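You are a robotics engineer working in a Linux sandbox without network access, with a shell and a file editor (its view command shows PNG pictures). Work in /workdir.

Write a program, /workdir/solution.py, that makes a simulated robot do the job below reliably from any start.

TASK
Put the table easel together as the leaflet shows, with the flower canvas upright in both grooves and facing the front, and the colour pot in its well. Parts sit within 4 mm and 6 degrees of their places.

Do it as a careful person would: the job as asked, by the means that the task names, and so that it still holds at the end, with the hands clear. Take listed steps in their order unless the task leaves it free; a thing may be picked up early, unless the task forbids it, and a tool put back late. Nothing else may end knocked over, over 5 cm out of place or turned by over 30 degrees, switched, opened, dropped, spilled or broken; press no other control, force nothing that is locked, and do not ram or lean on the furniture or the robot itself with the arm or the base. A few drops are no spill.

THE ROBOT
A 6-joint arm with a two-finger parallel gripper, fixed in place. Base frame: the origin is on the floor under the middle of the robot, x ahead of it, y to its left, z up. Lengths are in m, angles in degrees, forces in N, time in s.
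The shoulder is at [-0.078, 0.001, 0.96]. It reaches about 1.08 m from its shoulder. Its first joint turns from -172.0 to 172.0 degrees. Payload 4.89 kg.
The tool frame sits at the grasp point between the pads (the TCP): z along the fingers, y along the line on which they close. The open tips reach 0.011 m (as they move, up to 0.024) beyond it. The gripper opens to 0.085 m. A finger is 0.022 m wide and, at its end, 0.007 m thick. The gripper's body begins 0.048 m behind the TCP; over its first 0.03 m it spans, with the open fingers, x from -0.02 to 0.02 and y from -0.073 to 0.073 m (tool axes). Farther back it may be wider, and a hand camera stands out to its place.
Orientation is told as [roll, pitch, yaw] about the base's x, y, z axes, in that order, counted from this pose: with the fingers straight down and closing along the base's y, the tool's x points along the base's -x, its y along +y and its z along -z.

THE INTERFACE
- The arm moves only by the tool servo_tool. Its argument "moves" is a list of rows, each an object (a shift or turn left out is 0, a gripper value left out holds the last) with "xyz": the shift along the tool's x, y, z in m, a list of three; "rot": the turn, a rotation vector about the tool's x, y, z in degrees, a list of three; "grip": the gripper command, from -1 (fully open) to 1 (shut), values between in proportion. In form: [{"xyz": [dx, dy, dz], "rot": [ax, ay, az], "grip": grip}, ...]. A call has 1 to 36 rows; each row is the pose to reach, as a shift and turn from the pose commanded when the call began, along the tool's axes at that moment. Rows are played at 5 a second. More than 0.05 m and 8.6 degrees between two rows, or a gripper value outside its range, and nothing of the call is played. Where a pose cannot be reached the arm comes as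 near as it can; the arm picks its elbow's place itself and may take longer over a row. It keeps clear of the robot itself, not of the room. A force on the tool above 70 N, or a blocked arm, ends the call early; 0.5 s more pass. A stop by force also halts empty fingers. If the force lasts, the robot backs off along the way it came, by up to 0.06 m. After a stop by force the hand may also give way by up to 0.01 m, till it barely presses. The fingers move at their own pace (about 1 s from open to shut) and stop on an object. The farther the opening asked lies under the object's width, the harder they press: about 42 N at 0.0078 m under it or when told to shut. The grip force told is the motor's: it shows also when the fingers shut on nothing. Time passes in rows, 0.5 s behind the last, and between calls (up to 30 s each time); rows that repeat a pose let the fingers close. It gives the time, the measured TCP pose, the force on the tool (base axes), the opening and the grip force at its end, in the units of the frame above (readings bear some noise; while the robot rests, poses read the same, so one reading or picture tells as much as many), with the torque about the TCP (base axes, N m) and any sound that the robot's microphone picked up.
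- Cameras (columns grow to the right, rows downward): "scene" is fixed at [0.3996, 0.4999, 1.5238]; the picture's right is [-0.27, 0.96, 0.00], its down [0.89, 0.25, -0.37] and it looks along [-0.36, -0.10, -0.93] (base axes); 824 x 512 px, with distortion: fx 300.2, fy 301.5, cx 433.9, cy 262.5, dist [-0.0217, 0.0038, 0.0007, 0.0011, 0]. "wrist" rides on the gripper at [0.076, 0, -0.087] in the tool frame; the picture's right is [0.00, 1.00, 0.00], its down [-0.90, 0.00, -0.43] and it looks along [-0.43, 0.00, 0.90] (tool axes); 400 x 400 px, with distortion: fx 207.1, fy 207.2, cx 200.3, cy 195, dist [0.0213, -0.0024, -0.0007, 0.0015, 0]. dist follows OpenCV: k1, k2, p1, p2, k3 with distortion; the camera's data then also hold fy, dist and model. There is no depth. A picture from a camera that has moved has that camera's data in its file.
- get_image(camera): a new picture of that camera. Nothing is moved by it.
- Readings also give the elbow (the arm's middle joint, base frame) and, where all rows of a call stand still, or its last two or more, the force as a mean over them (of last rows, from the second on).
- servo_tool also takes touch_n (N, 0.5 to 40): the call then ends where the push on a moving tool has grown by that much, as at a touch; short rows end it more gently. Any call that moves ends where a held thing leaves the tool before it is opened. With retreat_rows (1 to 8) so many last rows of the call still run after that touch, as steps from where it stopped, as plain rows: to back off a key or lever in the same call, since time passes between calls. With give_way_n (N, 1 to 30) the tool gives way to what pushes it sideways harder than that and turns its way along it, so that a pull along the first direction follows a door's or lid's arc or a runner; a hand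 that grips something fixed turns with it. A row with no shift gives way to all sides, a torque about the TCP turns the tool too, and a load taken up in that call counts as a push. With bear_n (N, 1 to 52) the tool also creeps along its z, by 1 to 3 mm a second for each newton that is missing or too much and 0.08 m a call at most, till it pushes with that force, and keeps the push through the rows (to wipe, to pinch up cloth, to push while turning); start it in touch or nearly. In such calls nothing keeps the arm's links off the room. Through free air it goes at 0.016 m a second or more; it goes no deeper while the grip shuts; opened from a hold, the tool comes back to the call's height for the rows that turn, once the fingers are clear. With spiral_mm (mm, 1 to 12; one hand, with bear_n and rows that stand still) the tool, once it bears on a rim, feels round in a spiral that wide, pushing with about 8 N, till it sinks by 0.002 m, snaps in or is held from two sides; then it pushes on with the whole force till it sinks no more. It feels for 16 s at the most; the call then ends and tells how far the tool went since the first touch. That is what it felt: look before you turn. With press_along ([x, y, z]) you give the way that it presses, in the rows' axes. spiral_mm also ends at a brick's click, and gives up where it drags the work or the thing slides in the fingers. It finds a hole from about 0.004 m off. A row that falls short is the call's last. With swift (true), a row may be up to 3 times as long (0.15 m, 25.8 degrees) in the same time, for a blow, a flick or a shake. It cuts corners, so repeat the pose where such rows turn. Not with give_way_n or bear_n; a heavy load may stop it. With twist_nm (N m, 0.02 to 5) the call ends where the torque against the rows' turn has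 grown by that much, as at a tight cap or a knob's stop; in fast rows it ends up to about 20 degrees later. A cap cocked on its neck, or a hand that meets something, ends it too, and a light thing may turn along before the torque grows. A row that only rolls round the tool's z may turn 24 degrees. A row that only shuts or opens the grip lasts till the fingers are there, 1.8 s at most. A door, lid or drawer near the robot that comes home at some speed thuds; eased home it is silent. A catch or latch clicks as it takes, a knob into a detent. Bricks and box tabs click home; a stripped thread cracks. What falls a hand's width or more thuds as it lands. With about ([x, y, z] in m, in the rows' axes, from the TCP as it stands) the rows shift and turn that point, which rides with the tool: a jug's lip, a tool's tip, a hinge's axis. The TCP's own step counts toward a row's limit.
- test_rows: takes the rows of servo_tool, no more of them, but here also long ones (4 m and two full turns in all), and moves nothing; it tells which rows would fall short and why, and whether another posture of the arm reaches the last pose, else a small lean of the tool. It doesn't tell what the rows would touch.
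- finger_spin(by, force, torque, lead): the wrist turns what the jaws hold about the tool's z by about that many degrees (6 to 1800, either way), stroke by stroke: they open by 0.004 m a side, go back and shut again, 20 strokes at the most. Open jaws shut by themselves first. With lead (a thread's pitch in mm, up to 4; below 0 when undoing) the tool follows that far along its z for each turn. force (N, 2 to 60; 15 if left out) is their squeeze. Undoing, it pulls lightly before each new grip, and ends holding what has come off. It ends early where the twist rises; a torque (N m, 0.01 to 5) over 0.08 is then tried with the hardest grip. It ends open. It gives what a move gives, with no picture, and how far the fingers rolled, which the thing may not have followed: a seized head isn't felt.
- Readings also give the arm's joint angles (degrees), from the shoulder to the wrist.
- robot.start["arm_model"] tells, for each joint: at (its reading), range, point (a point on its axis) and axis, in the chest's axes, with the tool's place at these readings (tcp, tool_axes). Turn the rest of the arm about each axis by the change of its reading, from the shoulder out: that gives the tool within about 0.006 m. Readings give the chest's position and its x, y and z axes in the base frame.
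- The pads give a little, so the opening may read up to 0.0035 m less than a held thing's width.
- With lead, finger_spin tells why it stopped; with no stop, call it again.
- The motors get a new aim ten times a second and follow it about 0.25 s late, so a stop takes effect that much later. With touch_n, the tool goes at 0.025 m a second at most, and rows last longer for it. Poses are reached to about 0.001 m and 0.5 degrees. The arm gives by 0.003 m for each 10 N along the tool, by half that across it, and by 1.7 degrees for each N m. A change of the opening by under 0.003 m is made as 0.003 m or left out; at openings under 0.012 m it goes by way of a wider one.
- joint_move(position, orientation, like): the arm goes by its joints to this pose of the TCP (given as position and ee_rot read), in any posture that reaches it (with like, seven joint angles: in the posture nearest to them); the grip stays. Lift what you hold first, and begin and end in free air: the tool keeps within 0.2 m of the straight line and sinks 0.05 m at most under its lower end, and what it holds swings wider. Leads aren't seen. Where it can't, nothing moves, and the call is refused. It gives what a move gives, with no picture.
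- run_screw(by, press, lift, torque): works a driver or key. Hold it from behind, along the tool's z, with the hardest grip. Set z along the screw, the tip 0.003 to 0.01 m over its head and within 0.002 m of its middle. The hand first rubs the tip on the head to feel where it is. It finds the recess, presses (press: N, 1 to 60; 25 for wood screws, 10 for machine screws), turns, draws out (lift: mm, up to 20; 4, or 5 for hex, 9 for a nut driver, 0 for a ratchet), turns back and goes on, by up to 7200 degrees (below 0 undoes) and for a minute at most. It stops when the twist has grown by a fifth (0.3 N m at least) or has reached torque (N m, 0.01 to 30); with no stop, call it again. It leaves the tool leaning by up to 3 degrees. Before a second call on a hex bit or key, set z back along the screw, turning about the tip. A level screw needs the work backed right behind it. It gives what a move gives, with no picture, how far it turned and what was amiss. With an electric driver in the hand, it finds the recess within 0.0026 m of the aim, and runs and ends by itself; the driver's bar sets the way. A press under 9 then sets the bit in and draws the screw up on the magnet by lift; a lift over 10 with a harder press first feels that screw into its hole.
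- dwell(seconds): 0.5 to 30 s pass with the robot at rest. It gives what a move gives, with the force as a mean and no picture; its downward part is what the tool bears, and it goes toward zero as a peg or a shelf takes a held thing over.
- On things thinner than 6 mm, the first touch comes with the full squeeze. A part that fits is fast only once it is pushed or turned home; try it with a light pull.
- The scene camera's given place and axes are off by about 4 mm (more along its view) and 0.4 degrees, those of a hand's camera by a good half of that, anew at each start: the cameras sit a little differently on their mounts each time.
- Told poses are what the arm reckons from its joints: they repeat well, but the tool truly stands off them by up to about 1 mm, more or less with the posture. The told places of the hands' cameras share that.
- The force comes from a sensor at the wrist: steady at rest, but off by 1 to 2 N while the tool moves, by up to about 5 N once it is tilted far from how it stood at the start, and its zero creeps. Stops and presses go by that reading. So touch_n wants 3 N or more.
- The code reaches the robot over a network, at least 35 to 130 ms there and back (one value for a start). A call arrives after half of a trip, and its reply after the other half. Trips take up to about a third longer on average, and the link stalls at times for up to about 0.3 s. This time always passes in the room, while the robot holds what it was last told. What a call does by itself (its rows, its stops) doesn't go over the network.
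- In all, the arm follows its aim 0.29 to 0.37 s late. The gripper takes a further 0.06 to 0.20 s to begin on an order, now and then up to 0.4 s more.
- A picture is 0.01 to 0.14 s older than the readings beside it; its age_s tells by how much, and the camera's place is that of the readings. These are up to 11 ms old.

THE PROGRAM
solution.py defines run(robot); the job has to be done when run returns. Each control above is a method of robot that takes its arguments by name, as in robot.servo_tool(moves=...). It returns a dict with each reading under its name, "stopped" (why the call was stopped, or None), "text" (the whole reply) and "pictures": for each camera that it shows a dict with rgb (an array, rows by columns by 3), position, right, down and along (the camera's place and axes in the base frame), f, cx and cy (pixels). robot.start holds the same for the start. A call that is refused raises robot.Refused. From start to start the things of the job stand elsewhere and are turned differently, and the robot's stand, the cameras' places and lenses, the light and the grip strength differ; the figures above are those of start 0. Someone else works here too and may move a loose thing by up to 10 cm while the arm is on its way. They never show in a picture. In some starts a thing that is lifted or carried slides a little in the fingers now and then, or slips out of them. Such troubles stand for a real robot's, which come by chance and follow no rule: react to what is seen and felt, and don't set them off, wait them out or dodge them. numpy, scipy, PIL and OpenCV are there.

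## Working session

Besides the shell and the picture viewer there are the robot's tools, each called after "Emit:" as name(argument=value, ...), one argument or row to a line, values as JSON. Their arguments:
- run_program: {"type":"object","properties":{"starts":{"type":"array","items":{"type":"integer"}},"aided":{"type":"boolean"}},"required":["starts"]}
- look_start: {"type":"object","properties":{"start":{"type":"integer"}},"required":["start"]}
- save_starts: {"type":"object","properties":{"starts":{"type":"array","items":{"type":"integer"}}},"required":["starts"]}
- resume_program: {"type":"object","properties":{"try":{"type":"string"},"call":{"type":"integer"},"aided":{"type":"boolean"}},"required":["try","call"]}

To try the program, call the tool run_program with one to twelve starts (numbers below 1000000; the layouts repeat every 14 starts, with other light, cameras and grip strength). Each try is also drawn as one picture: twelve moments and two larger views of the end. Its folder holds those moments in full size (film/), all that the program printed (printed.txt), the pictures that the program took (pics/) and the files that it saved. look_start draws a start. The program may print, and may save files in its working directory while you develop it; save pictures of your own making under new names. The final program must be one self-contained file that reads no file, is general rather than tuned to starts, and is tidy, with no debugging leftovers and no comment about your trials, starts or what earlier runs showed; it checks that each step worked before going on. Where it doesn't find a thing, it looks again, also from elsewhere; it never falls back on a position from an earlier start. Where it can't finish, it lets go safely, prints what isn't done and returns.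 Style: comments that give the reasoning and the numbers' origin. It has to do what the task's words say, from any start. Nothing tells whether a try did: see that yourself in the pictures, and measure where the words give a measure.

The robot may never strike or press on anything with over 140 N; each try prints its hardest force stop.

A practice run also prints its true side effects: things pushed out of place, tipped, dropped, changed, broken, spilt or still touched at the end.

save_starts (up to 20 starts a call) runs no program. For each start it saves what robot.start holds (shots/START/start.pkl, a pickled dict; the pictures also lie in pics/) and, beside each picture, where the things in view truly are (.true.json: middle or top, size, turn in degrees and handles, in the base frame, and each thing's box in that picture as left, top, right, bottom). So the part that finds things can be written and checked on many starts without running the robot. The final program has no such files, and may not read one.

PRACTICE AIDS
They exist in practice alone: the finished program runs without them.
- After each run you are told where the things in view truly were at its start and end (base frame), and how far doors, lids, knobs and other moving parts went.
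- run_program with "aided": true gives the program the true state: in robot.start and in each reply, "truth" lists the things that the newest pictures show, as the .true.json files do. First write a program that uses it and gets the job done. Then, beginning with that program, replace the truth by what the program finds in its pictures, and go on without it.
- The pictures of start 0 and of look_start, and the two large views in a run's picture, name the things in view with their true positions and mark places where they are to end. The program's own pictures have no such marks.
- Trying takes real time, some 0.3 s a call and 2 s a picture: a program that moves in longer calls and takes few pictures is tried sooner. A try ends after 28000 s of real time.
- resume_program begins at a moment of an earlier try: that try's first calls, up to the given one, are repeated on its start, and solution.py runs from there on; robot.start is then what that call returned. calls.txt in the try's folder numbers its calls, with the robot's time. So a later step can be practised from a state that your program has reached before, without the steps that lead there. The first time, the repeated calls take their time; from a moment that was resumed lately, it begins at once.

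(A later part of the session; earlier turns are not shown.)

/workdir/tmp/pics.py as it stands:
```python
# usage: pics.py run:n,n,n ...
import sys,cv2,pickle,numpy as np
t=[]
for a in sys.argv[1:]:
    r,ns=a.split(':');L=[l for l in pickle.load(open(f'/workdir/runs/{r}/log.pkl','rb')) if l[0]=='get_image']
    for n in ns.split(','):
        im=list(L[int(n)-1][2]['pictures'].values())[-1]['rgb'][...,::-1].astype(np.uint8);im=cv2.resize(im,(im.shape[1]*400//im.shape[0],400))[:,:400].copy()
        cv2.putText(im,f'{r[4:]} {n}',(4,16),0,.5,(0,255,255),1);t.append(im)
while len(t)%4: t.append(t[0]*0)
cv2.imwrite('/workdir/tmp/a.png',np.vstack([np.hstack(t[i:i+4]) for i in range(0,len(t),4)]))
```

```bash
cd /workdir && python3 tmp/pics.py 023_start100:56,58,59,60,61,62,63,64; grep -n "picture" runs/023_start100/trace.txt | sed -n '78,92p'; awk 'NR>330' runs/023_start100/trace.txt | grep -A45 "Trouble: the clamp" | tail -5;  awk 'NR>330' runs/023_start100/trace.txt | grep -A60 "===== mount clamp" | cut -c1-190
```

```text
413:   #212 picture 78
419:   #215 picture 79
425:   #218 picture 80
438:   #228 picture 81
440:   #230 picture 82
453:   #233 picture 83
455:   #235 picture 84
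457:   #237 picture 85
459:   #239 picture 86
515:   #242 picture 87
521:   #245 picture 88
524:   #247 picture 89
529:   #249 picture 90
533:   #251 picture 91
544:   #259 picture 92
judge clamp bar [61.3 49.4 42.1 43.8] [93.6 93.1 98.9 91.2] at [622.4 495.5 757.5] tilt 133.6 yaw 0.4
judge clamp bar [63.1 44.9 66.5 57.9] [91.7 94.  93.3 92.9] at [622.9 486.9 755.2] tilt 88.9 yaw -180.0
judge clamp bar [62.8 61.7 72.8 62.8] [92.4 95.3 93.6 89.4] at [623.  497.7 760.8] tilt 64.5 yaw 0.1
judge clamp bar [98.5 98.4 98.4 89.9] [92.9 95.7 94.6 95.1] at [622.9 496.6 758.9] tilt 0.4 yaw 179.9
judge clamp bar [77.5 48.3 55.6 50.9] [90.6 93.5 93.3 92.3] at [623.8 495.8 762.1] tilt 64.9 yaw -179.4
===== mount clamp bar 0
   #231 servo t=492.2 n=36  p=[0.5932, 0.5283, 0.9374] r=[-1.9, -13.5, -81.4] F=[0.3, -0.1, -0.7] gap=0.085  
   #232 servo t=493.3 n=2  p=[0.5955, 0.5269, 0.9364] r=[0.1, -14.7, -87.3] F=[-0.3, 0.4, -0.6] gap=0.085  
   #233 picture 83
   #234 servo t=497.6 n=16  p=[0.5684, 0.494, 0.9362] r=[-0.1, -15.1, 2.9] F=[1.4, 0.6, -0.8] gap=0.085  
   #235 picture 84
   #236 servo t=501.7 n=15  p=[0.5965, 0.4663, 0.9363] r=[-0.3, -15.2, 82.8] F=[0.8, -0.4, -0.3] gap=0.085  
   #237 picture 85
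   #238 servo t=505.9 n=16  p=[0.6282, 0.4951, 0.9358] r=[0.0, -14.9, 172.8] F=[-0.1, -1.1, 0.4] gap=0.085  
   #239 picture 86
judge clamp bar [69.8 67.6 68.9 69.9] [81.2 83.3 83.8 88.2] at [597.  496.7 758.8] tilt 0.1 yaw -0.1
judge clamp bar [71.4 67.5 68.8 69.6] [81.3 83.3 83.9 88.2] at [597.  496.7 758.9] tilt 0.4 yaw -0.1
judge clamp bar [98.5 98.4 98.4 90.1] [93.6 97.3 96.8 93.9] at [622.9 496.6 758.9] tilt 0.1 yaw -0.1
judge clamp bar [98.5 98.4 98.4 90. ] [93.6 97.3 96.7 94. ] at [622.9 496.7 759. ] tilt 0.4 yaw -0.1
judge clamp bar [46.9 47.  55.1] [0.  2.1 0. ] at [545.4 637.6 759. ] tilt 0.1 yaw 90.3
judge clamp bar [41.9 35.4 50.8 54.1] [0.  2.1 0.  0. ] at [545.2 625.5 759.3] tilt 2.1 yaw 90.7
judge clamp bar [78.7 54.9 50.1 51.3] [94.1 93.2 94.6 92.3] at [620.3 493.7 767.5] tilt 57.7 yaw -179.6
judge clamp bar [68.8 60.3 59.6 62.1] [93.7 92.8 95.4 91.6] at [623.3 493.9 765. ] tilt 51.5 yaw -0.1
judge clamp bar [71.7 62.1 63.4 57.2] [91.7 94.4 96.6 90.7] at [623.1 493.9 764.8] tilt 129.6 yaw 179.9
judge clamp bar [61.3 49.4 42.1 43.8] [93.6 93.1 98.9 91.2] at [622.4 495.5 757.5] tilt 133.6 yaw 0.4
judge clamp bar [63.1 44.9 66.5 57.9] [91.7 94.  93.3 92.9] at [622.9 486.9 755.2] tilt 88.9 yaw -180.0
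judge clamp bar [62.8 61.7 72.8 62.8] [92.4 95.3 93.6 89.4] at [623.  497.7 760.8] tilt 64.5 yaw 0.1
judge clamp bar [98.5 98.4 98.4 89.9] [92.9 95.7 94.6 95.1] at [622.9 496.6 758.9] tilt 0.4 yaw 179.9
judge clamp bar [77.5 48.3 55.6 50.9] [90.6 93.5 93.3 92.3] at [623.8 495.8 762.1] tilt 64.9 yaw -179.4
judge clamp bar [64.3 68.5 62.  68.2] [93.5 97.  93.9 93.1] at [622.9 496.6 765. ] tilt 179.5 yaw -0.0
judge clamp bar [98.5 98.4 98.4 89.9] [93.6 97.3 96.8 94. ] at [622.9 496.6 758.9] tilt 0.3 yaw -0.1
judge clamp bar [64.3 66.5 59.3 54.6] [92.2 94.8 94.3 85.4] at [623.7 492.4 765. ] tilt 93.1 yaw -0.0
judge clamp bar [76.3 48.  56.3 49.2] [92.9 93.3 95.4 92.4] at [623.  495.6 761.7] tilt 64.9 yaw -0.9
judge clamp bar [67.4 50.3 62.7 51.1] [92.9 92.1 91.3 90. ] at [620.3 500.7 765. ] tilt 93.9 yaw 179.9
judge clamp bar [70.9 62.2 63.8 56.9] [91.8 94.4 96.6 90.8] at [623.  493.9 764.6] tilt 129.5 yaw 179.8
judge clamp bar [98.5 98.4 98.4 89.9] [92.9 95.7 94.6 95.1] at [622.9 496.7 758.9] tilt 0.4 yaw 179.9
judge clamp bar [59.4 48.3 64.1 38.4] [94.2 92.2 94.1 90.2] at [625.7 489.6 748.1] tilt 62.6 yaw 178.9
judge clamp bar [83.8 97.8 89.5 80.8] [94.1 97.1 96.6 94.2] at [622.8 496.1 759.2] tilt 4.8 yaw 0.3
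judge clamp bar [98.5 98.4 98.4 90. ] [93.6 97.3 96.8 94. ] at [622.9 496.7 758.9] tilt 0.4 yaw -0.1
judge clamp bar [63.8 68.4 62.6 68.7] [93.4 97.  94.1 93.1] at [622.9 496.6 765. ] tilt 179.6 yaw -0.1
judge clamp bar [71.3 61.9 63.7 56.5] [92.  93.8 96.8 88.9] at [623.  493.9 764.8] tilt 129.7 yaw -0.1
judge clamp bar [70.4 54.7 71.5 56.2] [92.5 93.1 91.1 89.2] at [623.1 499.3 764.7] tilt 130.8 yaw 179.9
judge clamp bar [56.7 62.2 57.2 66.7] [92.5 96.8 94.6 93.3] at [622.7 496.8 760. ] tilt 176.7 yaw -179.9
judge clamp bar [80.  56.9 50.  60.4] [95.9 93.8 95.4 90.8] at [623.4 493.7 767.5] tilt 57.4 yaw -0.2
judge clamp bar [63.7 68.4 61.7 68.3] [93.4 97.  94.1 93.1] at [622.9 496.6 764.9] tilt 179.7 yaw -0.1
judge clamp bar [98.5 98.4 98.4 89.9] [93.6 97.3 96.8 93.9] at [622.9 496.7 758.9] tilt 0.5 yaw -0.1
judge clamp bar [73.5 59.1 61.2 53.9] [93.1 92.7 95.9 89.9] at [620.4 493.9 765.1] tilt 51.7 yaw -0.0
judge clamp bar [55.5 64.7 60.7 53.1] [89.8 96.5 95.7 93.6] at [624.6 496.7 759.8] tilt 178.1 yaw -0.1
judge clamp bar [63.  43.4 67.1 59. ] [92.  95.1 94.1 92.8] at [622.9 486.9 755.2] tilt 88.7 yaw 0.0
judge clamp bar [98.5 98.4 98.4 89.9] [93.6 97.3 96.8 93.9] at [622.9 496.7 758.9] tilt 0.5 yaw -0.1
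judge clamp bar [70.2 60.4 60.3 54.9] [93.  92.6 95.8 89.9] at [620.2 493.9 765.1] tilt 51.5 yaw -0.0
judge clamp bar [57.1 58.1 58.2 61.4] [89.  95.3 95.6 93.4] at [623.2 496.8 759.8] tilt 176.6 yaw -0.2
judge clamp bar [63.1 38.7 67.5 58.9] [92.  95.1 94.1 92.9] at [622.9 486.9 755.2] tilt 88.7 yaw 0.0
judge clamp bar [98.5 98.4 98.4 89.9] [92.9 95.7 94.6 95.1] at [622.9 496.7 758.9] tilt 0.4 yaw 179.9
judge clamp bar [63.  46.2 67.2 58.9] [91.8 93.9 93.3 92.9] at [622.9 486.9 755.2] tilt 89.0 yaw -180.0
judge clamp bar [54.6 63.  57.7 65.3] [92.4 96.7 94.6 93.4] at [622.6 496.8 759.5] tilt 176.3 yaw -179.9
judge clamp bar [64.9 58.2 67.7 48.4] [93.1 93.  96.1 90.5] at [622.9 499.9 755. ] tilt 88.0 yaw 179.7
judge clamp bar [98.5 98.4 98.4 90.1] [93.6 97.3 96.8 93.9] at [622.9 496.6 758.9] tilt 0.1 yaw -0.1
judge clamp bar [98.5 98.4 98.4 89.9] [93.6 97.3 96.8 93.9] at [622.9 496.7 758.9] tilt 0.5 yaw -0.1
judge clamp bar [98.5 98.4 98.4 90.1] [93.6 97.3 96.8 93.9] at [622.9 496.6 758.9] tilt 0.1 yaw -0.1
judge clamp bar [98.5 98.4 98.4 89.9] [93.6 97.3 96.8 93.9] at [622.9 496.7 758.9] tilt 0.5 yaw -0.1
judge clamp bar [98.5 98.4 98.4 90.1] [92.9 95.7 94.6 95.1] at [622.9 496.6 758.9] tilt 0.1 yaw 179.9
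judge clamp bar [98.5 98.4 98.4 89.9] [92.8 95.7 94.6 95.1] at [622.9 496.7 758.9] tilt 0.5 yaw 179.9
judge clamp bar [72.3 59.9 50.8 52.6] [92.2 91.2 91.3 88.7] at [623.8 500.6 763.4] tilt 90.1 yaw -0.2
judge clamp bar [70.3 58.7 59.7 63.1] [94.  92.5 95.3 91.6] at [623.3 494.  765.1] tilt 51.2 yaw -0.1
judge right knob [77.7] [94.3] at [152.9 730.5 761.5] tilt 0.0 yaw -0.0
```

View /workdir/tmp/a.png

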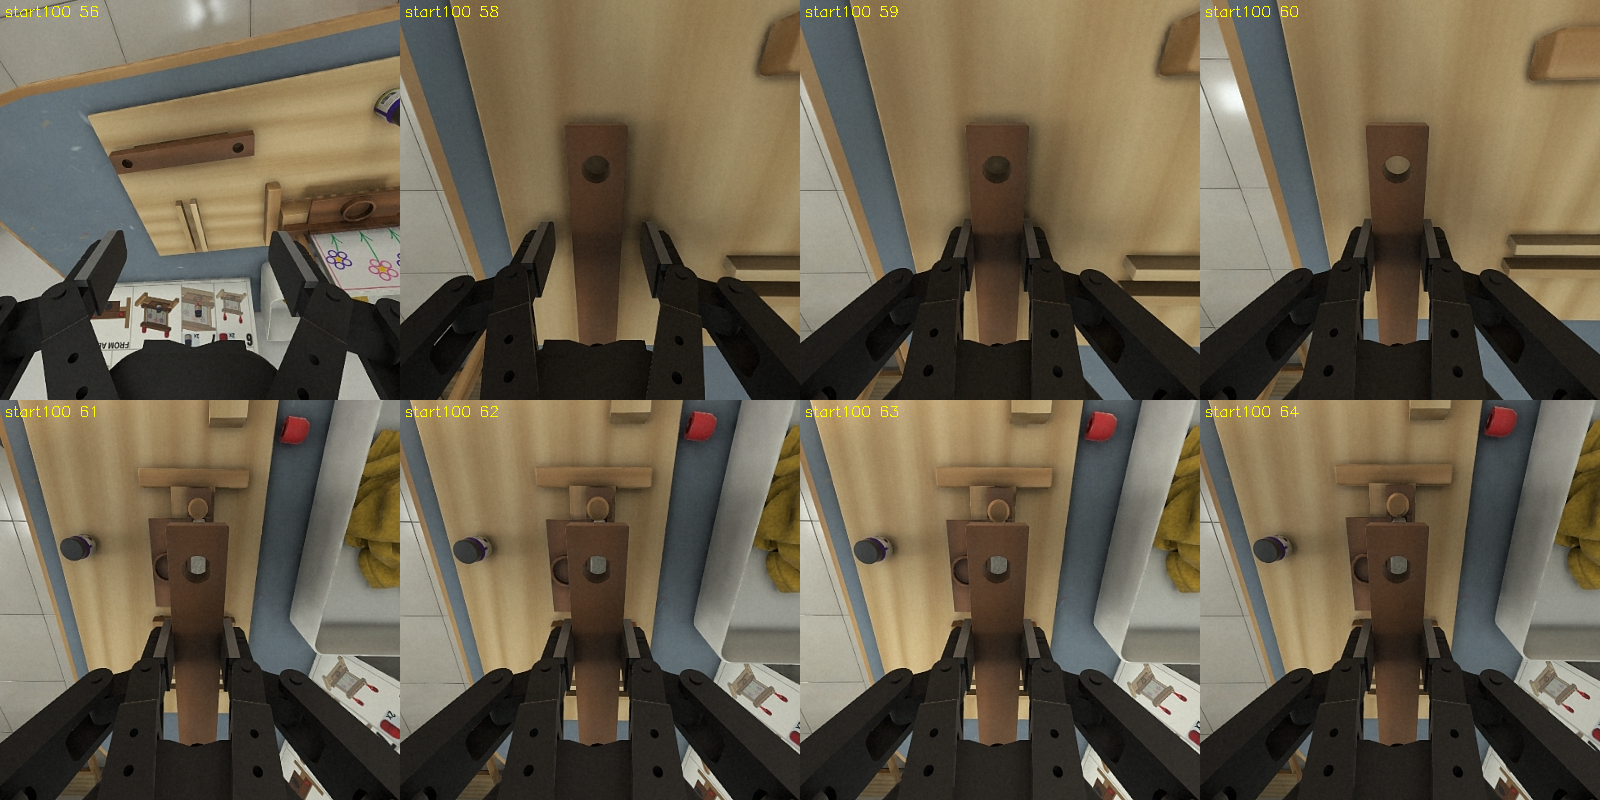

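```bash
cd /workdir && cat src/h_find.py src/d_fit.py
```

```text
# ----------------------------------------------------------------------------
# Finding parts in pictures
# ----------------------------------------------------------------------------

Sighting = collections.namedtuple("Sighting", "score pose")
CONVINCING = 0.4  # for the share of the edges that show, times the share of the outline with the right colour


class Finder:
    def __init__(self, room, white_point):
        self.room, self.white_point = room, white_point

    def colour(self, part, shot):
        if part.material not in shot.masks:
            shot.masks[part.material] = likeness(shot, self.white_point, part.material)
        return shot.masks[part.material]

    def showing(self, part, pose, shots, share=0.25):
        """Those shots in which the part would show at this pose."""
        points, others = apply(pose, part.shape.core), self.room.things(part)
        return [shot for shot in shots if shot.sees(points, others).mean() > share]

    def judge(self, part, guess, shots, doubt, pivot=None, in_front=False):
        """Fits the part near the guess, and scores how well its edges and its colour agree."""
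        # The ledge covers most of the foot.
        shots = shots if in_front else self.showing(part, guess, shots, 0.1 if part.shape is FOOT else 0.25)
        others = [] if in_front else self.room.things(part)
        if not shots:
            return Sighting(0.0, guess)
        pose, agreement = fit(part.shape, guess, shots, doubt, others, pivot)
        points = apply(pose, part.coloured)
        fills = [shot.sample(self.colour(part, shot), points[None])[0][seen].mean() if seen.any() else 0
                 for shot in shots for seen in [shot.sees(points, others)]]
        note("judge", part.name, np.array(agreement) * 100, np.array(fills) * 100, err(part.shape, pose))
        # The foot's top is so like the board in colour that only its edges tell.
        # On the easel a post may look bleached from one side, where it is seen against the canvas.
        fill = 0.7 if part.shape is FOOT else np.mean(fills) if part.seated else min(fills)
        return Sighting(np.mean(agreement) * fill, pose)

    def lay(self, part, rough):
        """The part at rest on the board or the table, near this rough pose, and how far off that may be."""
        shape, board = part.shape, self.room.board
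        up, middle = rough[2, :3], apply(rough, shape.middle)
        axes = [Z, -Z, unit(up * [1, 1, 0])] if part.round else [X, Y, Z, -X, -Y, -Z]
        swing = Rotation.align_vectors([Z], [rough[:3, :3] @ max(axes, key=lambda axis: axis @ up)])[0]
        pose = frame(middle, swing.as_matrix() @ rough[:3, :3]) @ frame(-shape.middle)
        pose = shift(z=board[2, 3] - apply(pose, shape.corners)[:, 2].min()) @ pose
        share = (BOARD.distance(apply(inverse(board) @ pose, shape.core) * [1, 1, 0] - 4 * MM * Z) < 0).mean()
        if 0 < share < 0.7:
            return shift(z=-3 * MM) @ pose, spread((5, 5, 3), (4, 4, 6))  # astride the board's edge
        tilt = 1.2 if shape is POST else 0.3  # the posts are loose in their stand
        return shift(z=0 if share else BOARD.boxes[0, 2, 0]) @ pose, spread((5, 5, 0.7), (tilt, tilt, 6))

    def confirm(self, part, rough, shots):
        """Fits the part near a rough pose: at rest on the floor or, if it is upset, also leaning on something."""
        guess, doubt = self.lay(part, rough)
        sightings = [self.judge(part, guess, shots, doubt)]
        if part.upset:
            leaning = self.judge(part, rough, shots, spread(3, 3))
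            # A free fit always hugs the edges a little better, without being the truer for it.
            sightings.append(leaning._replace(score=leaning.score - 0.05))
        score, pose = max(sightings, key=lambda sighting: sighting.score)
        if part.shape is POST and pose[2, 2] < 0:
            pose = pose @ END_FOR_END
        sunk = max(0, -self.room.floor_gap(apply(pose, part.shape.corners)))
        return Sighting(score, shift(z=sunk) @ pose)

    def homes(self, part):
        """The places that the board is laid out to give the part, which are worth a look first."""
        places = {FOOT: [FOOT_ON_BOARD], CANVAS: [CANVAS_STAND_ON_BOARD],
                  POST: [POST_STAND_ON_BOARD @ shift(side * 35 * MM) for side in (1, -1)]}
        return [self.room.board @ place for place in places.get(part.shape, [])]

    def level_guesses(self, part, shots, centre, half_x, half_y):
        """Poses at which the part's footprint, standing or lying as it was laid out, matches its colour."""
        board, others = self.room.board, self.room.things(part)
        for up in part.rests[:2 if part.round else 1]:
            rest = part.shape.resting(up)
            height = apply(rest, part.shape.corners)[:, 2].max()
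            level = max(height / 2, height - 15 * MM)
            chart = Chart(frame(centre * [1, 1, 0] + (board[2, 3] + level - 3 * MM) * Z, board[:3, :3]),
                          half_x, half_y, 2.5 * MM)
            values, count = chart.paint(shots, lambda shot: self.colour(part, shot), others)

            def footprint(points):
                return np.any([part.shape.distance(apply(inverse(rest), points + z * Z)) < 0
                               for z in np.linspace(2 * MM, height - 2 * MM, 3)], axis=0)

            yaws = [0] if up is Z and part.round else range(0, 360, 6 if part.shape.radius > 0.05 else 30)
            score, yaw = chart.match(values, (count > 0) & self.room.over_table(chart.points), footprint,
                                     part.shape.radius, 10 * MM, yaws)
            for value, place in chart.peaks(score, yaw, 2, 0.02):
                if value > 0.2:
                    yield from (place @ turn(Z, flip) @ rest for flip in ((0,) if up is Z else (0, 180)))

    def unexplained(self, part, shot):
        """The part's colour in the shot, toned down where a known part of the same material accounts for it."""
        known = np.zeros(shot.rgb.shape[:2], np.uint8)
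        for other in [self.room.foot] + self.room.parts:
            if other is not part and other.material == part.material and other.pose is not None:
                for hull in other.shape.hulls:
                    pixels = shot.project(apply(other.pose, hull)).clip(-1e4, 1e4)
                    cv2.fillConvexPoly(known, cv2.convexHull(pixels.round().astype(np.int32)), 1)
        return self.colour(part, shot) * np.where(ndimage.maximum_filter(known, 5), np.float32(0.4), 1)

    def carve(self, part, shots, layers):
        """How well each point, in layers of a grid, has the part's colour in all the shots that see it."""
        others, masks = self.room.things(part), [self.unexplained(part, shot) for shot in shots]
        for points in layers:
            seen = np.array([shot.sees(points, others) for shot in shots])
            colours = np.array([shot.sample(mask, points) for shot, mask in zip(shots, masks)])
            # Fewer than two views tell little either way.
            belief = np.where(seen, colours, 1).min(0) * np.array([0.15, 0.3, 1])[seen.sum(0).clip(0, 2)]
            yield belief * self.room.over_table(points)

    def free_guesses(self, part, shots, centre, half_x, half_y):
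        """Poses of any attitude in which the part fills space that has its colour from all sides."""
        board, shape, cell = self.room.board, part.shape, max(3 * MM, half_x / 120)
        chart = Chart(frame(centre * [1, 1, 0] + (board[2, 3] - 7 * MM) * Z, board[:3, :3]), half_x, half_y, cell)
        volume = np.array(list(self.carve(part, shots, (chart.points + z * Z for z in np.arange(0, 0.2, cell))))).T
        volume = ndimage.gaussian_filter(volume, 0.7) + ndimage.gaussian_filter(volume, 2.5)
        random, points, count = np.random.default_rng(0), (part.coloured[:100] - shape.middle) / cell, 1200

        def merit(middles, turns):
            cells = middles[:, None] + points @ turns.as_matrix().transpose(0, 2, 1)
            return ndimage.map_coordinates(volume, cells.transpose(2, 0, 1), order=1).mean(1)

        # A swarm of poses starts where the colour is, and each climbs by ever smaller random steps.
        odds = volume.ravel().astype(float) ** 6 + 1e-12
        middles = np.c_[np.unravel_index(random.choice(volume.size, count, p=odds / odds.sum()), volume.shape)] * 1.0
        turns = Rotation.random(count, random_state=0)
        merits = merit(middles, turns)
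        for step in np.geomspace(0.4, 0.02, 80):
            moved = middles + random.normal(size=(count, 3)) * step * shape.radius / cell / 2
            turned = Rotation.from_rotvec(random.normal(size=(count, 3)) * step) * turns
            trials = merit(moved, turned)
            better = trials > merits
            middles[better], turns[better], merits[better] = moved[better], turned[better], trials[better]
        # Colour alone does not tell which side is up, so all the unlike poses go on to be judged by their edges.
        kept = []
        for k in np.argsort(-merits)[:count // 2]:
            axes = turns[k].as_matrix()
            marks = np.r_[middles[k] * cell / (15 * MM), 2.2 * axes[:, 2], 2.2 * axes[:, 1] * (not part.round)]
            if len(kept) < 24 and merits[k] > 0.5 and all(np.linalg.norm(marks - other) > 1 for other in kept):
                kept.append(marks)
                yield chart.pose @ frame(chart.local[0, 0] + middles[k] * cell, axes) @ frame(-shape.middle)

    def sift(self, part, guesses, shots):
        """The likeliest few of these guesses at a fallen part, or of their look-alikes turned over."""
        middle, size = frame(part.shape.middle), np.ptp(part.shape.corners, axis=0)
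        doubt = spread(4, np.where(size > 0.6 * size.max(), 12, 3))  # the turn about a long axis is the least sure
        for keep, turns in ((3, [0]), (4, [0, 90, 180, 270])):
            pivots = [guess @ middle @ turn(X, degrees) for guess in guesses for degrees in turns]
            sightings = [self.judge(part, pivot @ inverse(middle), shots, doubt, pivot) for pivot in pivots]
            guesses = [sighting.pose for sighting in sorted(sightings, key=lambda sighting: -sighting.score)[:keep]]
        return guesses

    def search(self, part, shots, *stretch):
        """The convincing sightings of the part in a stretch of the table (centre, half x, half y), the best first."""
        found = [self.confirm(part, home, shots) for home in self.homes(part)]
        if not any(sighting.score > CONVINCING for sighting in found):
            found += [self.confirm(part, guess, shots) for guess in self.level_guesses(part, shots, *stretch)]
        if part.upset:
            guesses = [self.room.place(part), *self.free_guesses(part, shots, *stretch)]
            found += [self.confirm(part, guess, shots) for guess in self.sift(part, guesses, shots)]
        return sorted((s for s in found if s.score > CONVINCING), key=lambda sighting: -sighting.score)

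    def painted(self, pose, shots):
        """The share of the canvas's front that is brightly coloured, were it at this pose; 0 if unseen."""
        face = Chart(pose @ shift(0, -6 * MM, 45 * MM) @ turn(X, 90), 50 * MM, 35 * MM, 2 * MM)
        shares = []
        for shot in shots:
            seen = shot.sees(face.points, self.room.things(self.room.part(CANVAS)))
            if seen.mean() > 0.4 and angle(shot.eye - face.pose[:3, 3], face.pose[:3, 2]) < 72:
                colours = shot.sample(shot.log, face.points)[seen]
                tints = colours - colours.mean(1, keepdims=True)
                shares.append((np.linalg.norm(tints - np.median(tints, axis=0), axis=1) > 0.1).mean())
        return max(shares, default=0.0)


# ----------------------------------------------------------------------------
# Fine fit: a model's edges are pulled onto the edges in the pictures
# ----------------------------------------------------------------------------

class Edges:
    """A model's visible edge points in one shot, with the picture's edge strength across each."""

    STEP = 0.25  # px between samples

    def __init__(self, shot, shape, pose, others, reach):
        points, tangents = shape.edges(apply(inverse(pose), shot.eye))
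        points, tangents = apply(pose, points), tangents @ pose[:3, :3].T
        seen = shot.sees(points, others)
        self.points, tangents = points[seen], tangents[seen]
        pixels = shot.project(self.points)
        run = shot.project(self.points + 0.01 * MM * tangents) - pixels
        along = unit(run)
        across = along[:, ::-1] * [1, -1]
        # Points that crowd within a pixel tell no more than one would.
        self.weight = np.minimum(np.linalg.norm(run, axis=1) * shape.spacing / (0.01 * MM) / 2, 1)
        # How many pixels each point moves across its edge for a metre's shift in the room.
        local, pull = apply(inverse(shot.camera), self.points), across * shot.focal
        self.slope = (np.c_[pull, -(pull * local[:, :2]).sum(1) / local[:, 2]] / local[:, 2:]) @ shot.camera[:3, :3].T
        self.reach = reach
        self.offsets = np.arange(-reach - 1.5, reach + 1.6, self.STEP)
        self.strength = np.zeros((len(pixels), len(self.offsets)))
        if len(pixels):
            line = pixels[:, None] + self.offsets[:, None] * across[:, None]
            colours = sum(cv2.remap(shot.rgb, (line + k * along[:, None]).astype(np.float32), None, cv2.INTER_CUBIC,
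                                    borderMode=cv2.BORDER_REPLICATE) for k in (-1, 0, 1)) / 3
            change = np.linalg.norm(ndimage.gaussian_filter1d(colours, 2.0, axis=1, order=1), axis=2) / self.STEP
            # Contrast against the local brightness, so that dark wood counts like pale wood.
            self.strength = change / (colours.mean((1, 2))[:, None] + 60)

    def jacobian(self, pivot):
        """Pixels across the edge for a small shift along and turn about the pivot's axes."""
        axes = pivot[:3, :3]
        return np.c_[self.slope @ axes, np.cross(self.points - pivot[:3, 3], self.slope) @ axes]

    def nearest(self):
        """For each point the offset of the likeliest picture edge, and how clear that edge is (0 to 1)."""
        strength, inner = self.strength, self.strength[:, 6:-6]
        peak = np.pad(inner * ((inner >= strength[:, 5:-7]) & (inner > strength[:, 7:-5])), ((0, 0), (6, 6)))
        k = (peak * np.exp(-(self.offsets / self.reach) ** 2)).argmax(1).clip(1, len(self.offsets) - 2)
        rows = np.arange(len(k))
        before, top, after = (strength[rows, k + d] for d in (-1, 0, 1))
        between = (0.5 * (before - after) / np.minimum(before - 2 * top + after, -1e-9)).clip(-1, 1)
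        # Wood grain and sensor noise stay below a contrast of about 0.015 a pixel.
        return self.offsets[k] + between * self.STEP, ramp(peak[rows, k], 0.015, 0.06)

    def normal_equations(self, jacobian):
        offset, clearness = self.nearest()
        weight = self.weight * clearness / (1 + (offset / (0.4 * self.reach)) ** 2)
        return jacobian.T @ (jacobian * weight[:, None]), jacobian.T @ (weight * offset)

    def support(self, shifts):
        """How much edge the points would lie on after each of these shifts (columns, in px)."""
        edge = ndimage.gaussian_filter1d(np.minimum(self.strength, 0.12), 2.0, axis=1)
        edge -= edge.mean(1, keepdims=True)
        edge[:, [0, -1]] = 0
        k = np.rint((shifts - self.offsets[0]) / self.STEP).astype(int).clip(0, len(self.offsets) - 1)
        return self.weight @ np.take_along_axis(edge, k, 1)

    def agreement(self):
        """The share of the points that lie on a picture edge."""
        offset, clearness = self.nearest()
        return float(self.weight @ (np.sqrt(clearness) * (np.abs(offset) < 1)) / (self.weight.sum() + 3))


def spread(shift_mm, turn_degrees):
    """How far off a guess may be along and about three axes."""
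    return np.r_[np.broadcast_to(shift_mm, 3) * MM, np.radians(np.broadcast_to(turn_degrees, 3))]


def best_trial(merit, doubt):
    """The step with the most merit among random ones, drawn ever closer round the best so far."""
    best, random = np.zeros(6), np.random.default_rng(0)
    for narrowing, count in ((1, 1200), (0.35, 400), (0.12, 200), (0.04, 100)):
        trials = np.vstack([best, best + random.normal(size=(count, 6)) * doubt * narrowing])
        best = trials[np.argmax(merit(trials))]
    return best


def fit(shape, guess, shots, doubt, others=(), pivot=None):
    """The pose near the guess that suits the shots best, and its agreement with each of them.

    The doubt is the guess's spread in the pivot's axes; by default the room's, at the shape's middle.
    """
    pivot = frame(apply(guess, shape.middle)) if pivot is None else pivot

    def moved(step):
        return pivot @ twist(step) @ inverse(pivot) @ guess

    def merit(trials):
        support = sum(sight.support(sight.jacobian(pivot) @ trials.T) for sight in sights)
        return support - 0.01 * (((step + trials) / doubt) ** 2).sum(1)

    # Random trials first, as near edges would trap a plain descent.
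    step = np.zeros(6)
    for scale in (1.0, 0.4):
        sights = [Edges(shot, shape, moved(step), others, 4 + 10 * scale) for shot in shots]
        step += best_trial(merit, doubt * scale)
    for reach in (2.5, 2, 1.5, 1.5, 1.5):
        # The errors along one edge are alike, so that each point counts only as one with 1.5 px of noise.
        hessian, gradient = np.diag((1.5 / doubt) ** 2), -step * (1.5 / doubt) ** 2
        for shot in shots:
            sight = Edges(shot, shape, moved(step), others, reach)
            h, g = sight.normal_equations(sight.jacobian(pivot))
            hessian, gradient = hessian + h, gradient + g
        step += np.linalg.solve(hessian, gradient)
    return moved(step), [Edges(shot, shape, moved(step), others, 1.5).agreement() for shot in shots]


def calibrate(shots, mount, shape, pose, others):
    """The camera's true place on the hand and a still thing's pose, from shots taken all round it."""
    doubt = np.r_[spread(4, 0.4), spread(20, (0.05, 0.05, 3))]
    step, pivot = np.zeros(12), frame(pose[:3, 3])
    # Each shot is fitted by itself first, as the mount's error shifts the thing differently in each.
    poses = [fit(shape, pose, [shot], spread(5, (0.3, 0.3, 1.5)), others)[0] for shot in shots]
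    sights = [Edges(shot, shape, own, others, 1.5) for shot, own in zip(shots, poses)]
    for round_ in range(6):
        placed = pivot @ twist(step[6:]) @ inverse(pivot) @ pose
        hessian, gradient = np.diag((1.5 / doubt) ** 2), -step * (1.5 / doubt) ** 2
        for k, shot in enumerate(shots):
            sight = sights[k] if round_ == 0 else Edges(shot, shape, placed, others, 2 if round_ < 3 else 1.5)
            jacobian = np.c_[-sight.jacobian(shot.camera), sight.jacobian(pivot)]
            h, g = sight.normal_equations(jacobian)
            if round_ == 0:
                g = g + h[:, 6:] @ untwist(inverse(pivot) @ poses[k] @ inverse(pose) @ pivot)
            hessian, gradient = hessian + h, gradient + g
        step += np.linalg.solve(hessian, gradient)
        for shot in shots:
            shot.camera = shot.tool @ mount @ twist(step[:6])
    return mount @ twist(step[:6]), pivot @ twist(step[6:]) @ inverse(pivot) @ pose
```

```bash
cd /workdir && grep "judge clamp bar" runs/023_start100/trace.txt | head -24 | cut -c1-150; cat tmp/dev.py; ls runs/023_start100
```

```text
judge clamp bar [95.4 96.6] [95.4 99.1] at [788.5 646.9 752.4] tilt 10.2 yaw 115.6
judge clamp bar [43.6] [78.] at [-98.8 446.  746.5] tilt 0.0 yaw 132.2
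judge clamp bar [96.4 97.3] [95.5 99.1] at [785.5 643.5 756.1] tilt 10.1 yaw 115.6
judge clamp bar [77.7 80.6] [93.1 95.1] at [780.4 655.4 756.6] tilt 10.3 yaw 115.7
judge clamp bar [80.6 74.2] [91.9 93.5] at [779.7 655.5 757.5] tilt 10.4 yaw 115.7
judge clamp bar [75.9] [90.9] at [779.  655.6 757.6] tilt 10.9 yaw 115.7
judge clamp bar [73.9 68.5 71.2] [84.  87.1 91. ] at [773.8 666.5 759.3] tilt 10.8 yaw 115.5
judge clamp bar [72.2] [94.4] at [773.5 666.8 758.8] tilt 10.8 yaw 115.4
judge clamp bar [73.6] [96.6] at [47.5 -2.2 36.3] tilt 159.4 yaw 178.5
judge clamp bar [78.4] [95.8] at [48.2 -2.  33.5] tilt 163.3 yaw 178.5
judge clamp bar [69.2 70.6] [83.  84.3] at [645.3 498.2 758.6] tilt 0.1 yaw -0.5
judge clamp bar [63.] [82.1] at [644.9 498.2 758.9] tilt 0.3 yaw -0.7
judge clamp bar [68.5 71.  63.1] [83.  84.3 82.3] at [645.3 498.2 758.8] tilt 0.1 yaw -0.6
judge clamp bar [65.2] [81.] at [644.6 498.  758.7] tilt 0.1 yaw -0.6
judge clamp bar [57.5] [80.8] at [-0.3 -0.  17.3] tilt 179.9 yaw -179.8
judge clamp bar [69.8 67.6 68.9 69.9] [81.2 83.3 83.8 88.2] at [597.  496.7 758.8] tilt 0.1 yaw -0.1
judge clamp bar [71.4 67.5 68.8 69.6] [81.3 83.3 83.9 88.2] at [597.  496.7 758.9] tilt 0.4 yaw -0.1
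judge clamp bar [98.5 98.4 98.4 90.1] [93.6 97.3 96.8 93.9] at [622.9 496.6 758.9] tilt 0.1 yaw -0.1
judge clamp bar [98.5 98.4 98.4 90. ] [93.6 97.3 96.7 94. ] at [622.9 496.7 759. ] tilt 0.4 yaw -0.1
judge clamp bar [46.9 47.  55.1] [0.  2.1 0. ] at [545.4 637.6 759. ] tilt 0.1 yaw 90.3
judge clamp bar [41.9 35.4 50.8 54.1] [0.  2.1 0.  0. ] at [545.2 625.5 759.3] tilt 2.1 yaw 90.7
judge clamp bar [78.7 54.9 50.1 51.3] [94.1 93.2 94.6 92.3] at [620.3 493.7 767.5] tilt 57.7 yaw -179.6
judge clamp bar [68.8 60.3 59.6 62.1] [93.7 92.8 95.4 91.6] at [623.3 493.9 765. ] tilt 51.5 yaw -0.1
judge clamp bar [71.7 62.1 63.4 57.2] [91.7 94.4 96.6 90.7] at [623.1 493.9 764.8] tilt 129.6 yaw 179.9
import glob,pickle,json,time,sys,os
for f in sorted(glob.glob('/workdir/src/[a-y]_*.py')): exec(compile(open(f).read(),f,'exec'))
np.set_printoptions(precision=3,suppress=True,linewidth=200)
def ori(e): return Rotation.from_euler('xyz',e,degrees=True).as_matrix()@np.diag([-1.,1,-1])
class Replay:
    """Feeds a logged try back to the program."""
    class Refused(Exception): pass
    def __init__(s,run):
        s.log=pickle.load(open(f'/workdir/runs/{run}/log.pkl','rb'));s.start=s.log[0][2];s.k=0
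    def __getattr__(s,name):
        def call(**kw):
            s.k+=1
            if s.k>=len(s.log): raise StopIteration('log ended')
            n,k,r=s.log[s.k]
            if n!=name: raise StopIteration(f'diverged at {s.k}: {name} vs {n}')
            return r
        return call
def shots_of(run):
    R=Replay(run);arm=Arm(R);out=[]
    while R.k+1<len(R.log):
        n,k,r=R.log[R.k+1]
        if n=='get_image':
            s=arm.shoot() if k['camera']=='wrist' else arm.scene();s.truth=r.get('truth');s.call=R.k;out.append(s)
        else: R.k+=1;arm._read(r)
    return arm,out
def draw(shot,items,z=2,crop=None):
    im=cv2.resize(shot.rgb[...,::-1].astype(np.uint8),None,fx=z,fy=z,interpolation=cv2.INTER_CUBIC);uvs=[]
    for shape,pose,*c in items:
        P=apply(pose,shape.edges(apply(inverse(pose),shot.eye))[0]);uv=shot.project(P[shot.sees(P)]);uvs.append(uv)
        for u in (uv+.5)*z-.5: cv2.circle(im,tuple(u.round().astype(int).tolist()),0 if z<3 else 1,c[0] if c else (255,255,0),-1)
    if crop:
        m=((np.vstack(uvs).min(0)+np.vstack(uvs).max(0))/2*z).astype(int) if sum(map(len,uvs)) else np.array([200*z]*2);im=np.pad(im,((crop,crop),(crop,crop),(0,0)))[m[1]+crop//2:m[1]+crop//2+crop,m[0]+crop//2:m[0]+crop//2+crop]
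    return im
def mont(tiles,n,out='/workdir/tmp/a.png'):
    h=max(i.shape[0] for i in tiles);w=max(i.shape[1] for i in tiles)
    t=[np.pad(i if i.ndim==3 else np.dstack([i]*3),((0,h-i.shape[0]+2),(0,w-i.shape[1]+2),(0,0))) for i in tiles]
    while len(t)%n: t.append(t[0]*0)
    cv2.imwrite(out,np.vstack([np.hstack(t[i:i+n]) for i in range(0,len(t),n)]))
RUNS=['010_start0']+['011_start%d'%n for n in (15,16,17,18,47,20,21,22,23,24,25,26)]
SH={'post':POST,'knob':KNOB,'ledge':LEDGE,'canvas':CANVAS,'bar':BAR,'pot':POT}
def true_pose(t):
    sh=SH[t['name'].split()[-1]];P=frame(t['centre'])@turn(Z,t['yaw'])
    if t['tilt']>60: P=P@turn(X,90)
    elif t['tilt']>5: P=P@turn(Y,-t['tilt'])
    return sh,P@frame(-sh.middle)
def data():
    D={}
    if os.path.exists('/workdir/tmp/mounts.pkl'): M=pickle.load(open('/workdir/tmp/mounts.pkl','rb'))
    else: M={}
    for run in RUNS:
        arm,S=shots_of(run);T={}
        for s in S:
            for t in s.truth:
                if 'yaw' in t: T[(t['name'],tuple(t['centre']))]=t
        b=[t for t in T.values() if 'board' in t['name']][0];B=frame([*b['centre'][:2],.749])
        if run not in M: M[run]=calibrate(S[3:9],arm.mount,FOOT,B@FOOT_ON_BOARD,[])[0]
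        for s in S: s.camera=s.tool@M[run]
        D[run]=(S,[t for t in T.values() if t['name'].split()[-1] in SH],B)
    pickle.dump(M,open('/workdir/tmp/mounts.pkl','wb'))
    return D
def note(*a): pass
def err(*a): pass
def room_from(run):
    """Room with true poses from the first sighting of each thing in a dev run (calibrated shots too)."""
    arm,S=shots_of(run)
    import re
    m=[l for l in open(f'/workdir/runs/{run}/trace.txt') if l.startswith('calibrated')][0]
    arm.mount=arm.told_mount@twist(np.array(re.search(r'\[(.*?)\]',m).group(1).split(),float)/1000)
    for s in S:
        if s.tool is not None: s.camera=s.tool@arm.mount
    room=Room(arm);m=[l for l in open(f'/workdir/runs/{run}/trace.txt') if l.startswith('board [')][0]
    room.set_board(twist(np.array(re.search(r'\[(.*?)\]',m).group(1).split(),float)/1000));room.foot.pose=room.board@FOOT_ON_BOARD
    return arm,room,S
calls.txt
film
film.png
log.pkl
pics
printed.txt
solution.py
trace.txt
```

```bash
cd /workdir && for r in runs/02[0-3]_*; do awk -v r=$r '/^=====/{on=($3=="ledge")} on&&/touch_n.: 5/{a=$0} on&&/judge ledge/{j=$0} on&&/ grip /&&/gap=0.07[3-7]/{match(a,/p=\[[^]]*\]/);pa=substr(a,RSTART,RLENGTH);match($0,/p=.*gap=[0-9.]*/);match(j,/at.*/);jj=substr(j,RSTART,60);match($0,/p=.*gap=[0-9.]*/);print substr(r,6),pa,substr($0,RSTART,RLENGTH),"|",jj}' $r/trace.txt; done | sed 's/r=\[[^]]*\]//' | tail -42
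```

```text
020_start12 p=[0.3021, 0.3984, 0.7686] p=[0.302, 0.3985, 0.769]  F=[-0.7, -0.3, 3.1] gap=0.0739 | at [302.2 398.8 758.9] tilt 0.0 yaw 16.1 ERR [ 0.2  0.8 -0.1
020_start12 p=[0.3021, 0.3973, 0.7687] p=[0.3019, 0.3972, 0.7692]  F=[-0.1, 0.2, 0.3] gap=0.0739 | at [302.2 397.9 758.8] tilt 0.1 yaw 16.3 ERR [ 0.2  0.9 -0.2
020_start12 p=[0.3025, 0.3962, 0.7687] p=[0.3023, 0.3963, 0.7689]  F=[-0.1, 0.2, 2.5] gap=0.0739 | at [302.2 396.7 759.3] tilt 0.2 yaw 16.3 ERR [0.2 0.7 0.3] t
020_start12 p=[0.3026, 0.3951, 0.7688] p=[0.3025, 0.3951, 0.7693]  F=[-0.4, -0.4, 3.2] gap=0.0739 | at [302.3 395.5 759.1] tilt 0.0 yaw 16.4 ERR [0.3 0.5 0.1] t
020_start5 p=[0.2166, 0.3909, 0.7673] p=[0.2165, 0.3907, 0.7686]  F=[-1.0, -0.5, 4.0] gap=0.074 | at [216.6 390.8 757.8] tilt 0.4 yaw -153.4 ERR [ 0.6  0.8 -1
020_start5 p=[0.2163, 0.3918, 0.7678] p=[0.2162, 0.3914, 0.7685]  F=[-0.8, -2.1, 7.1] gap=0.074 | at [215.9 391.8 757.7] tilt 0.5 yaw -153.5 ERR [ 0.9  0.8 -1
020_start5 p=[0.2152, 0.3921, 0.7679] p=[0.2152, 0.3919, 0.7688]  F=[0.8, -1.2, 4.9] gap=0.074 | at [215.2 392.3 757.7] tilt 0.6 yaw -153.5 ERR [ 0.2  0.3 -1
020_start5 p=[0.215, 0.3921, 0.7677] p=[0.2151, 0.3924, 0.7685]  F=[0.7, 0.0, 3.5] gap=0.074 | at [214.6 392.5 757.9] tilt 0.5 yaw -153.2 ERR [ 0.6 -0.5 -1
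020_start5 p=[0.2148, 0.3926, 0.7675] p=[0.2146, 0.3928, 0.7686]  F=[0.5, -0.4, 4.5] gap=0.074 | at [214.3 393.2 757.8] tilt 0.6 yaw -153.1 ERR [ 0.3  0.2 -1
020_start5 p=[0.2142, 0.3936, 0.7677] p=[0.2142, 0.3933, 0.7688]  F=[0.0, -0.3, 3.8] gap=0.074 | at [213.9 393.9 757.8] tilt 0.4 yaw -153.0 ERR [-0.1  0.9 -1
020_start7 p=[0.295, 0.3926, 0.7682] p=[0.295, 0.3924, 0.7689]  F=[-0.1, -0.4, 6.5] gap=0.0741 | at [295.  392.9 758.4] tilt 0.1 yaw 0.0 ERR [ 0.  -0.1 -0.6]
020_start7 p=[0.2946, 0.3911, 0.7678] p=[0.2943, 0.3911, 0.7688]  F=[0.1, -0.3, 2.2] gap=0.0741 | at [295.  391.4 758.7] tilt 0.1 yaw 0.1 ERR [ 0.  -0.6 -0.3]
020_start7 p=[0.2949, 0.3897, 0.7684] p=[0.2947, 0.3897, 0.7688]  F=[-1.6, -1.1, 5.9] gap=0.0741 | at [294.8 389.9 759.2] tilt 0.1 yaw 0.0 ERR [-0.2 -0.1  0.2]
020_start7 p=[0.2948, 0.3889, 0.7686] p=[0.2945, 0.3888, 0.7693]  F=[-1.0, -1.9, 4.2] gap=0.0741 | at [294.5 388.8 758.7] tilt 0.1 yaw -0.2 ERR [-0.5 -0.2 -0.3
020_start7 p=[0.2943, 0.3875, 0.7676] p=[0.2943, 0.3876, 0.7687]  F=[0.1, 0.6, 1.5] gap=0.0741 | at [293.9 387.8 758.5] tilt 0.1 yaw -0.2 ERR [-0.1 -0.2 -0.5
020_start7 p=[0.2935, 0.3862, 0.7683] p=[0.2935, 0.3863, 0.7693]  F=[-0.4, -0.9, 2.5] gap=0.0741 | at [293.7 386.5 758.8] tilt 0.2 yaw -0.3 ERR [-0.3  0.5 -0.2
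021_start12 p=[0.3023, 0.4014, 0.7655] p=[0.3022, 0.4013, 0.7656]  F=[0.3, 0.2, -0.2] gap=0.0762 | at [301.7 401.4 758.9] tilt 0.2 yaw 15.9 ERR [-0.3  0.4 -0.1
021_start12 p=[0.4401, 0.4991, 0.7791] p=[0.4403, 0.4992, 0.7792]  F=[0.8, 1.4, 1.4] gap=0.0762 | at [438.4 499.1 772.6] tilt 11.2 yaw 12.6 ERR [-0.6  0.1  0.
021_start12 p=[0.496, 0.5716, 0.8012] p=[0.496, 0.5716, 0.8014]  F=[0.1, 0.2, 0.7] gap=0.0762 | at [496.1 571.6 795.4] tilt 0.5 yaw -0.5 ERR [0.1 0.6 0.4] t
021_start5 p=[0.2168, 0.3906, 0.7644] p=[0.2167, 0.3905, 0.7645]  F=[0.2, 0.3, 1.4] gap=0.0759 | at [216.5 390.4 757.8] tilt 0.6 yaw -153.3 ERR [ 0.5  0.4 -1
021_start5 p=[0.2113, 0.4016, 0.7645] p=[0.2113, 0.4016, 0.7648]  F=[-0.7, -0.9, 2.7] gap=0.0759 | at [210.8 401.7 757.8] tilt 0.5 yaw -153.2 ERR [-0.2 -0.3 -1
021_start5 p=[0.2578, 0.404, 0.7702] p=[0.2576, 0.4043, 0.7706]  F=[-1.0, 0.4, 2.1] gap=0.0759 | at [260.2 402.7 757.7] tilt 179.6 yaw 145.1 ERR [ 0.2 -0.3 -
021_start7 p=[0.2946, 0.3924, 0.7648] p=[0.2946, 0.3924, 0.7653]  F=[0.1, -0.9, 2.4] gap=0.076 | at [295.1 393.  758.2] tilt 0.2 yaw 0.0 ERR [ 0.1 -0.  -0.8]
021_start7 p=[0.4959, 0.5211, 0.8003] p=[0.4958, 0.5211, 0.8006]  F=[-0.4, -0.7, 1.7] gap=0.076 | at [495.6 521.4 794.4] tilt 0.6 yaw -0.7 ERR [-0.4  0.4 -0.6
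022_start11 p=[0.346, 0.4439, 0.7658] p=[0.346, 0.4438, 0.7661]  F=[-0.7, 0.4, 0.9] gap=0.0761 | at [346.1 443.6 758.6] tilt 0.3 yaw 0.0 ERR [ 1.1  0.6 -0.4]
022_start13 p=[0.3601, 0.4638, 0.7656] p=[0.36, 0.4638, 0.7657]  F=[-2.4, 0.9, 2.0] gap=0.076 | at [360.  463.9 758.7] tilt 0.2 yaw 124.2 ERR [-0.  -0.1 -0.
022_start13 p=[0.3637, 0.6131, 0.7823] p=[0.3637, 0.613, 0.7823]  F=[-0.5, 1.0, 0.4] gap=0.076 | at [364.5 614.2 776.1] tilt 11.0 yaw 47.9 ERR [-0.5  0.2  0.
022_start13 p=[0.4313, 0.5605, 0.7824] p=[0.4318, 0.56, 0.7826]  F=[-0.9, -0.7, 2.5] gap=0.076 | at [432.8 561.1 776. ] tilt 13.3 yaw 17.3 ERR [-0.2  0.1 -1.
022_start4 p=[0.3451, 0.4429, 0.7654] p=[0.3451, 0.4429, 0.7656]  F=[-0.7, 0.3, 0.6] gap=0.076 | at [344.9 443.2 758.9] tilt 0.4 yaw -0.0 ERR [-0.1  0.2 -0.1
023_start100 p=[0.2455, 0.4928, 0.7658] p=[0.2454, 0.4929, 0.7661]  F=[-0.2, -0.8, 0.0] gap=0.076 | at [245.5 493.1 758.4] tilt 0.1 yaw 0.0
023_start101 p=[0.183, 0.5449, 0.7654] p=[0.183, 0.545, 0.7659]  F=[0.9, -0.3, 1.0] gap=0.0759 | at [183.1 544.9 758.9] tilt 0.4 yaw 170.5
023_start102 p=[0.3449, 0.4433, 0.7654] p=[0.3449, 0.4433, 0.7655]  F=[-0.5, -0.6, 1.6] gap=0.0762 | at [345.3 442.8 758.6] tilt 0.4 yaw -0.0
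023_start103 p=[0.2166, 0.3901, 0.7654] p=[0.2164, 0.39, 0.7657]  F=[0.2, -0.2, -0.3] gap=0.076 | at [216.8 390.3 758.5] tilt 0.5 yaw -153.3
023_start104 p=[0.2631, 0.3719, 0.766] p=[0.2628, 0.3713, 0.7681]  F=[-2.4, -3.2, 9.5] gap=0.074 | at [263.1 371.8 758.8] tilt 0.2 yaw 173.2
023_start104 p=[0.2631, 0.3726, 0.766] p=[0.263, 0.3726, 0.7662]  F=[0.1, -0.4, 0.1] gap=0.0759 | at [263.  372.6 759. ] tilt 0.2 yaw 173.2
023_start105 p=[0.2951, 0.3922, 0.7649] p=[0.2951, 0.3923, 0.765]  F=[0.3, -0.1, 0.6] gap=0.0759 | at [295.1 393.  758.2] tilt 0.2 yaw -0.0
023_start106 p=[0.373, 0.3673, 0.7665] p=[0.3727, 0.3674, 0.7681]  F=[-0.6, -1.6, 7.4] gap=0.074 | at [373.3 367.9 758.9] tilt 0.3 yaw -158.9
023_start106 p=[0.3721, 0.3683, 0.7652] p=[0.3719, 0.3681, 0.7676]  F=[1.2, -0.4, 5.5] gap=0.074 | at [372.4 368.6 758.8] tilt 0.4 yaw -158.7
023_start106 p=[0.3712, 0.3686, 0.7654] p=[0.371, 0.368, 0.7677]  F=[0.0, -0.7, 4.7] gap=0.074 | at [371.6 369.5 759. ] tilt 0.4 yaw -158.5
023_start106 p=[0.3705, 0.3692, 0.7655] p=[0.3703, 0.369, 0.7678]  F=[0.4, -1.8, 7.0] gap=0.074 | at [370.7 369.6 759. ] tilt 0.4 yaw -158.2
023_start106 p=[0.3694, 0.3699, 0.7653] p=[0.3694, 0.3696, 0.7677]  F=[-0.5, -1.6, 6.6] gap=0.074 | at [369.6 370.3 759. ] tilt 0.4 yaw -158.0
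023_start106 p=[0.3685, 0.3702, 0.7656] p=[0.3687, 0.3699, 0.7677]  F=[-1.0, -0.7, 5.7] gap=0.074 | at [368.8 371.  758.9] tilt 0.3 yaw -157.9
```

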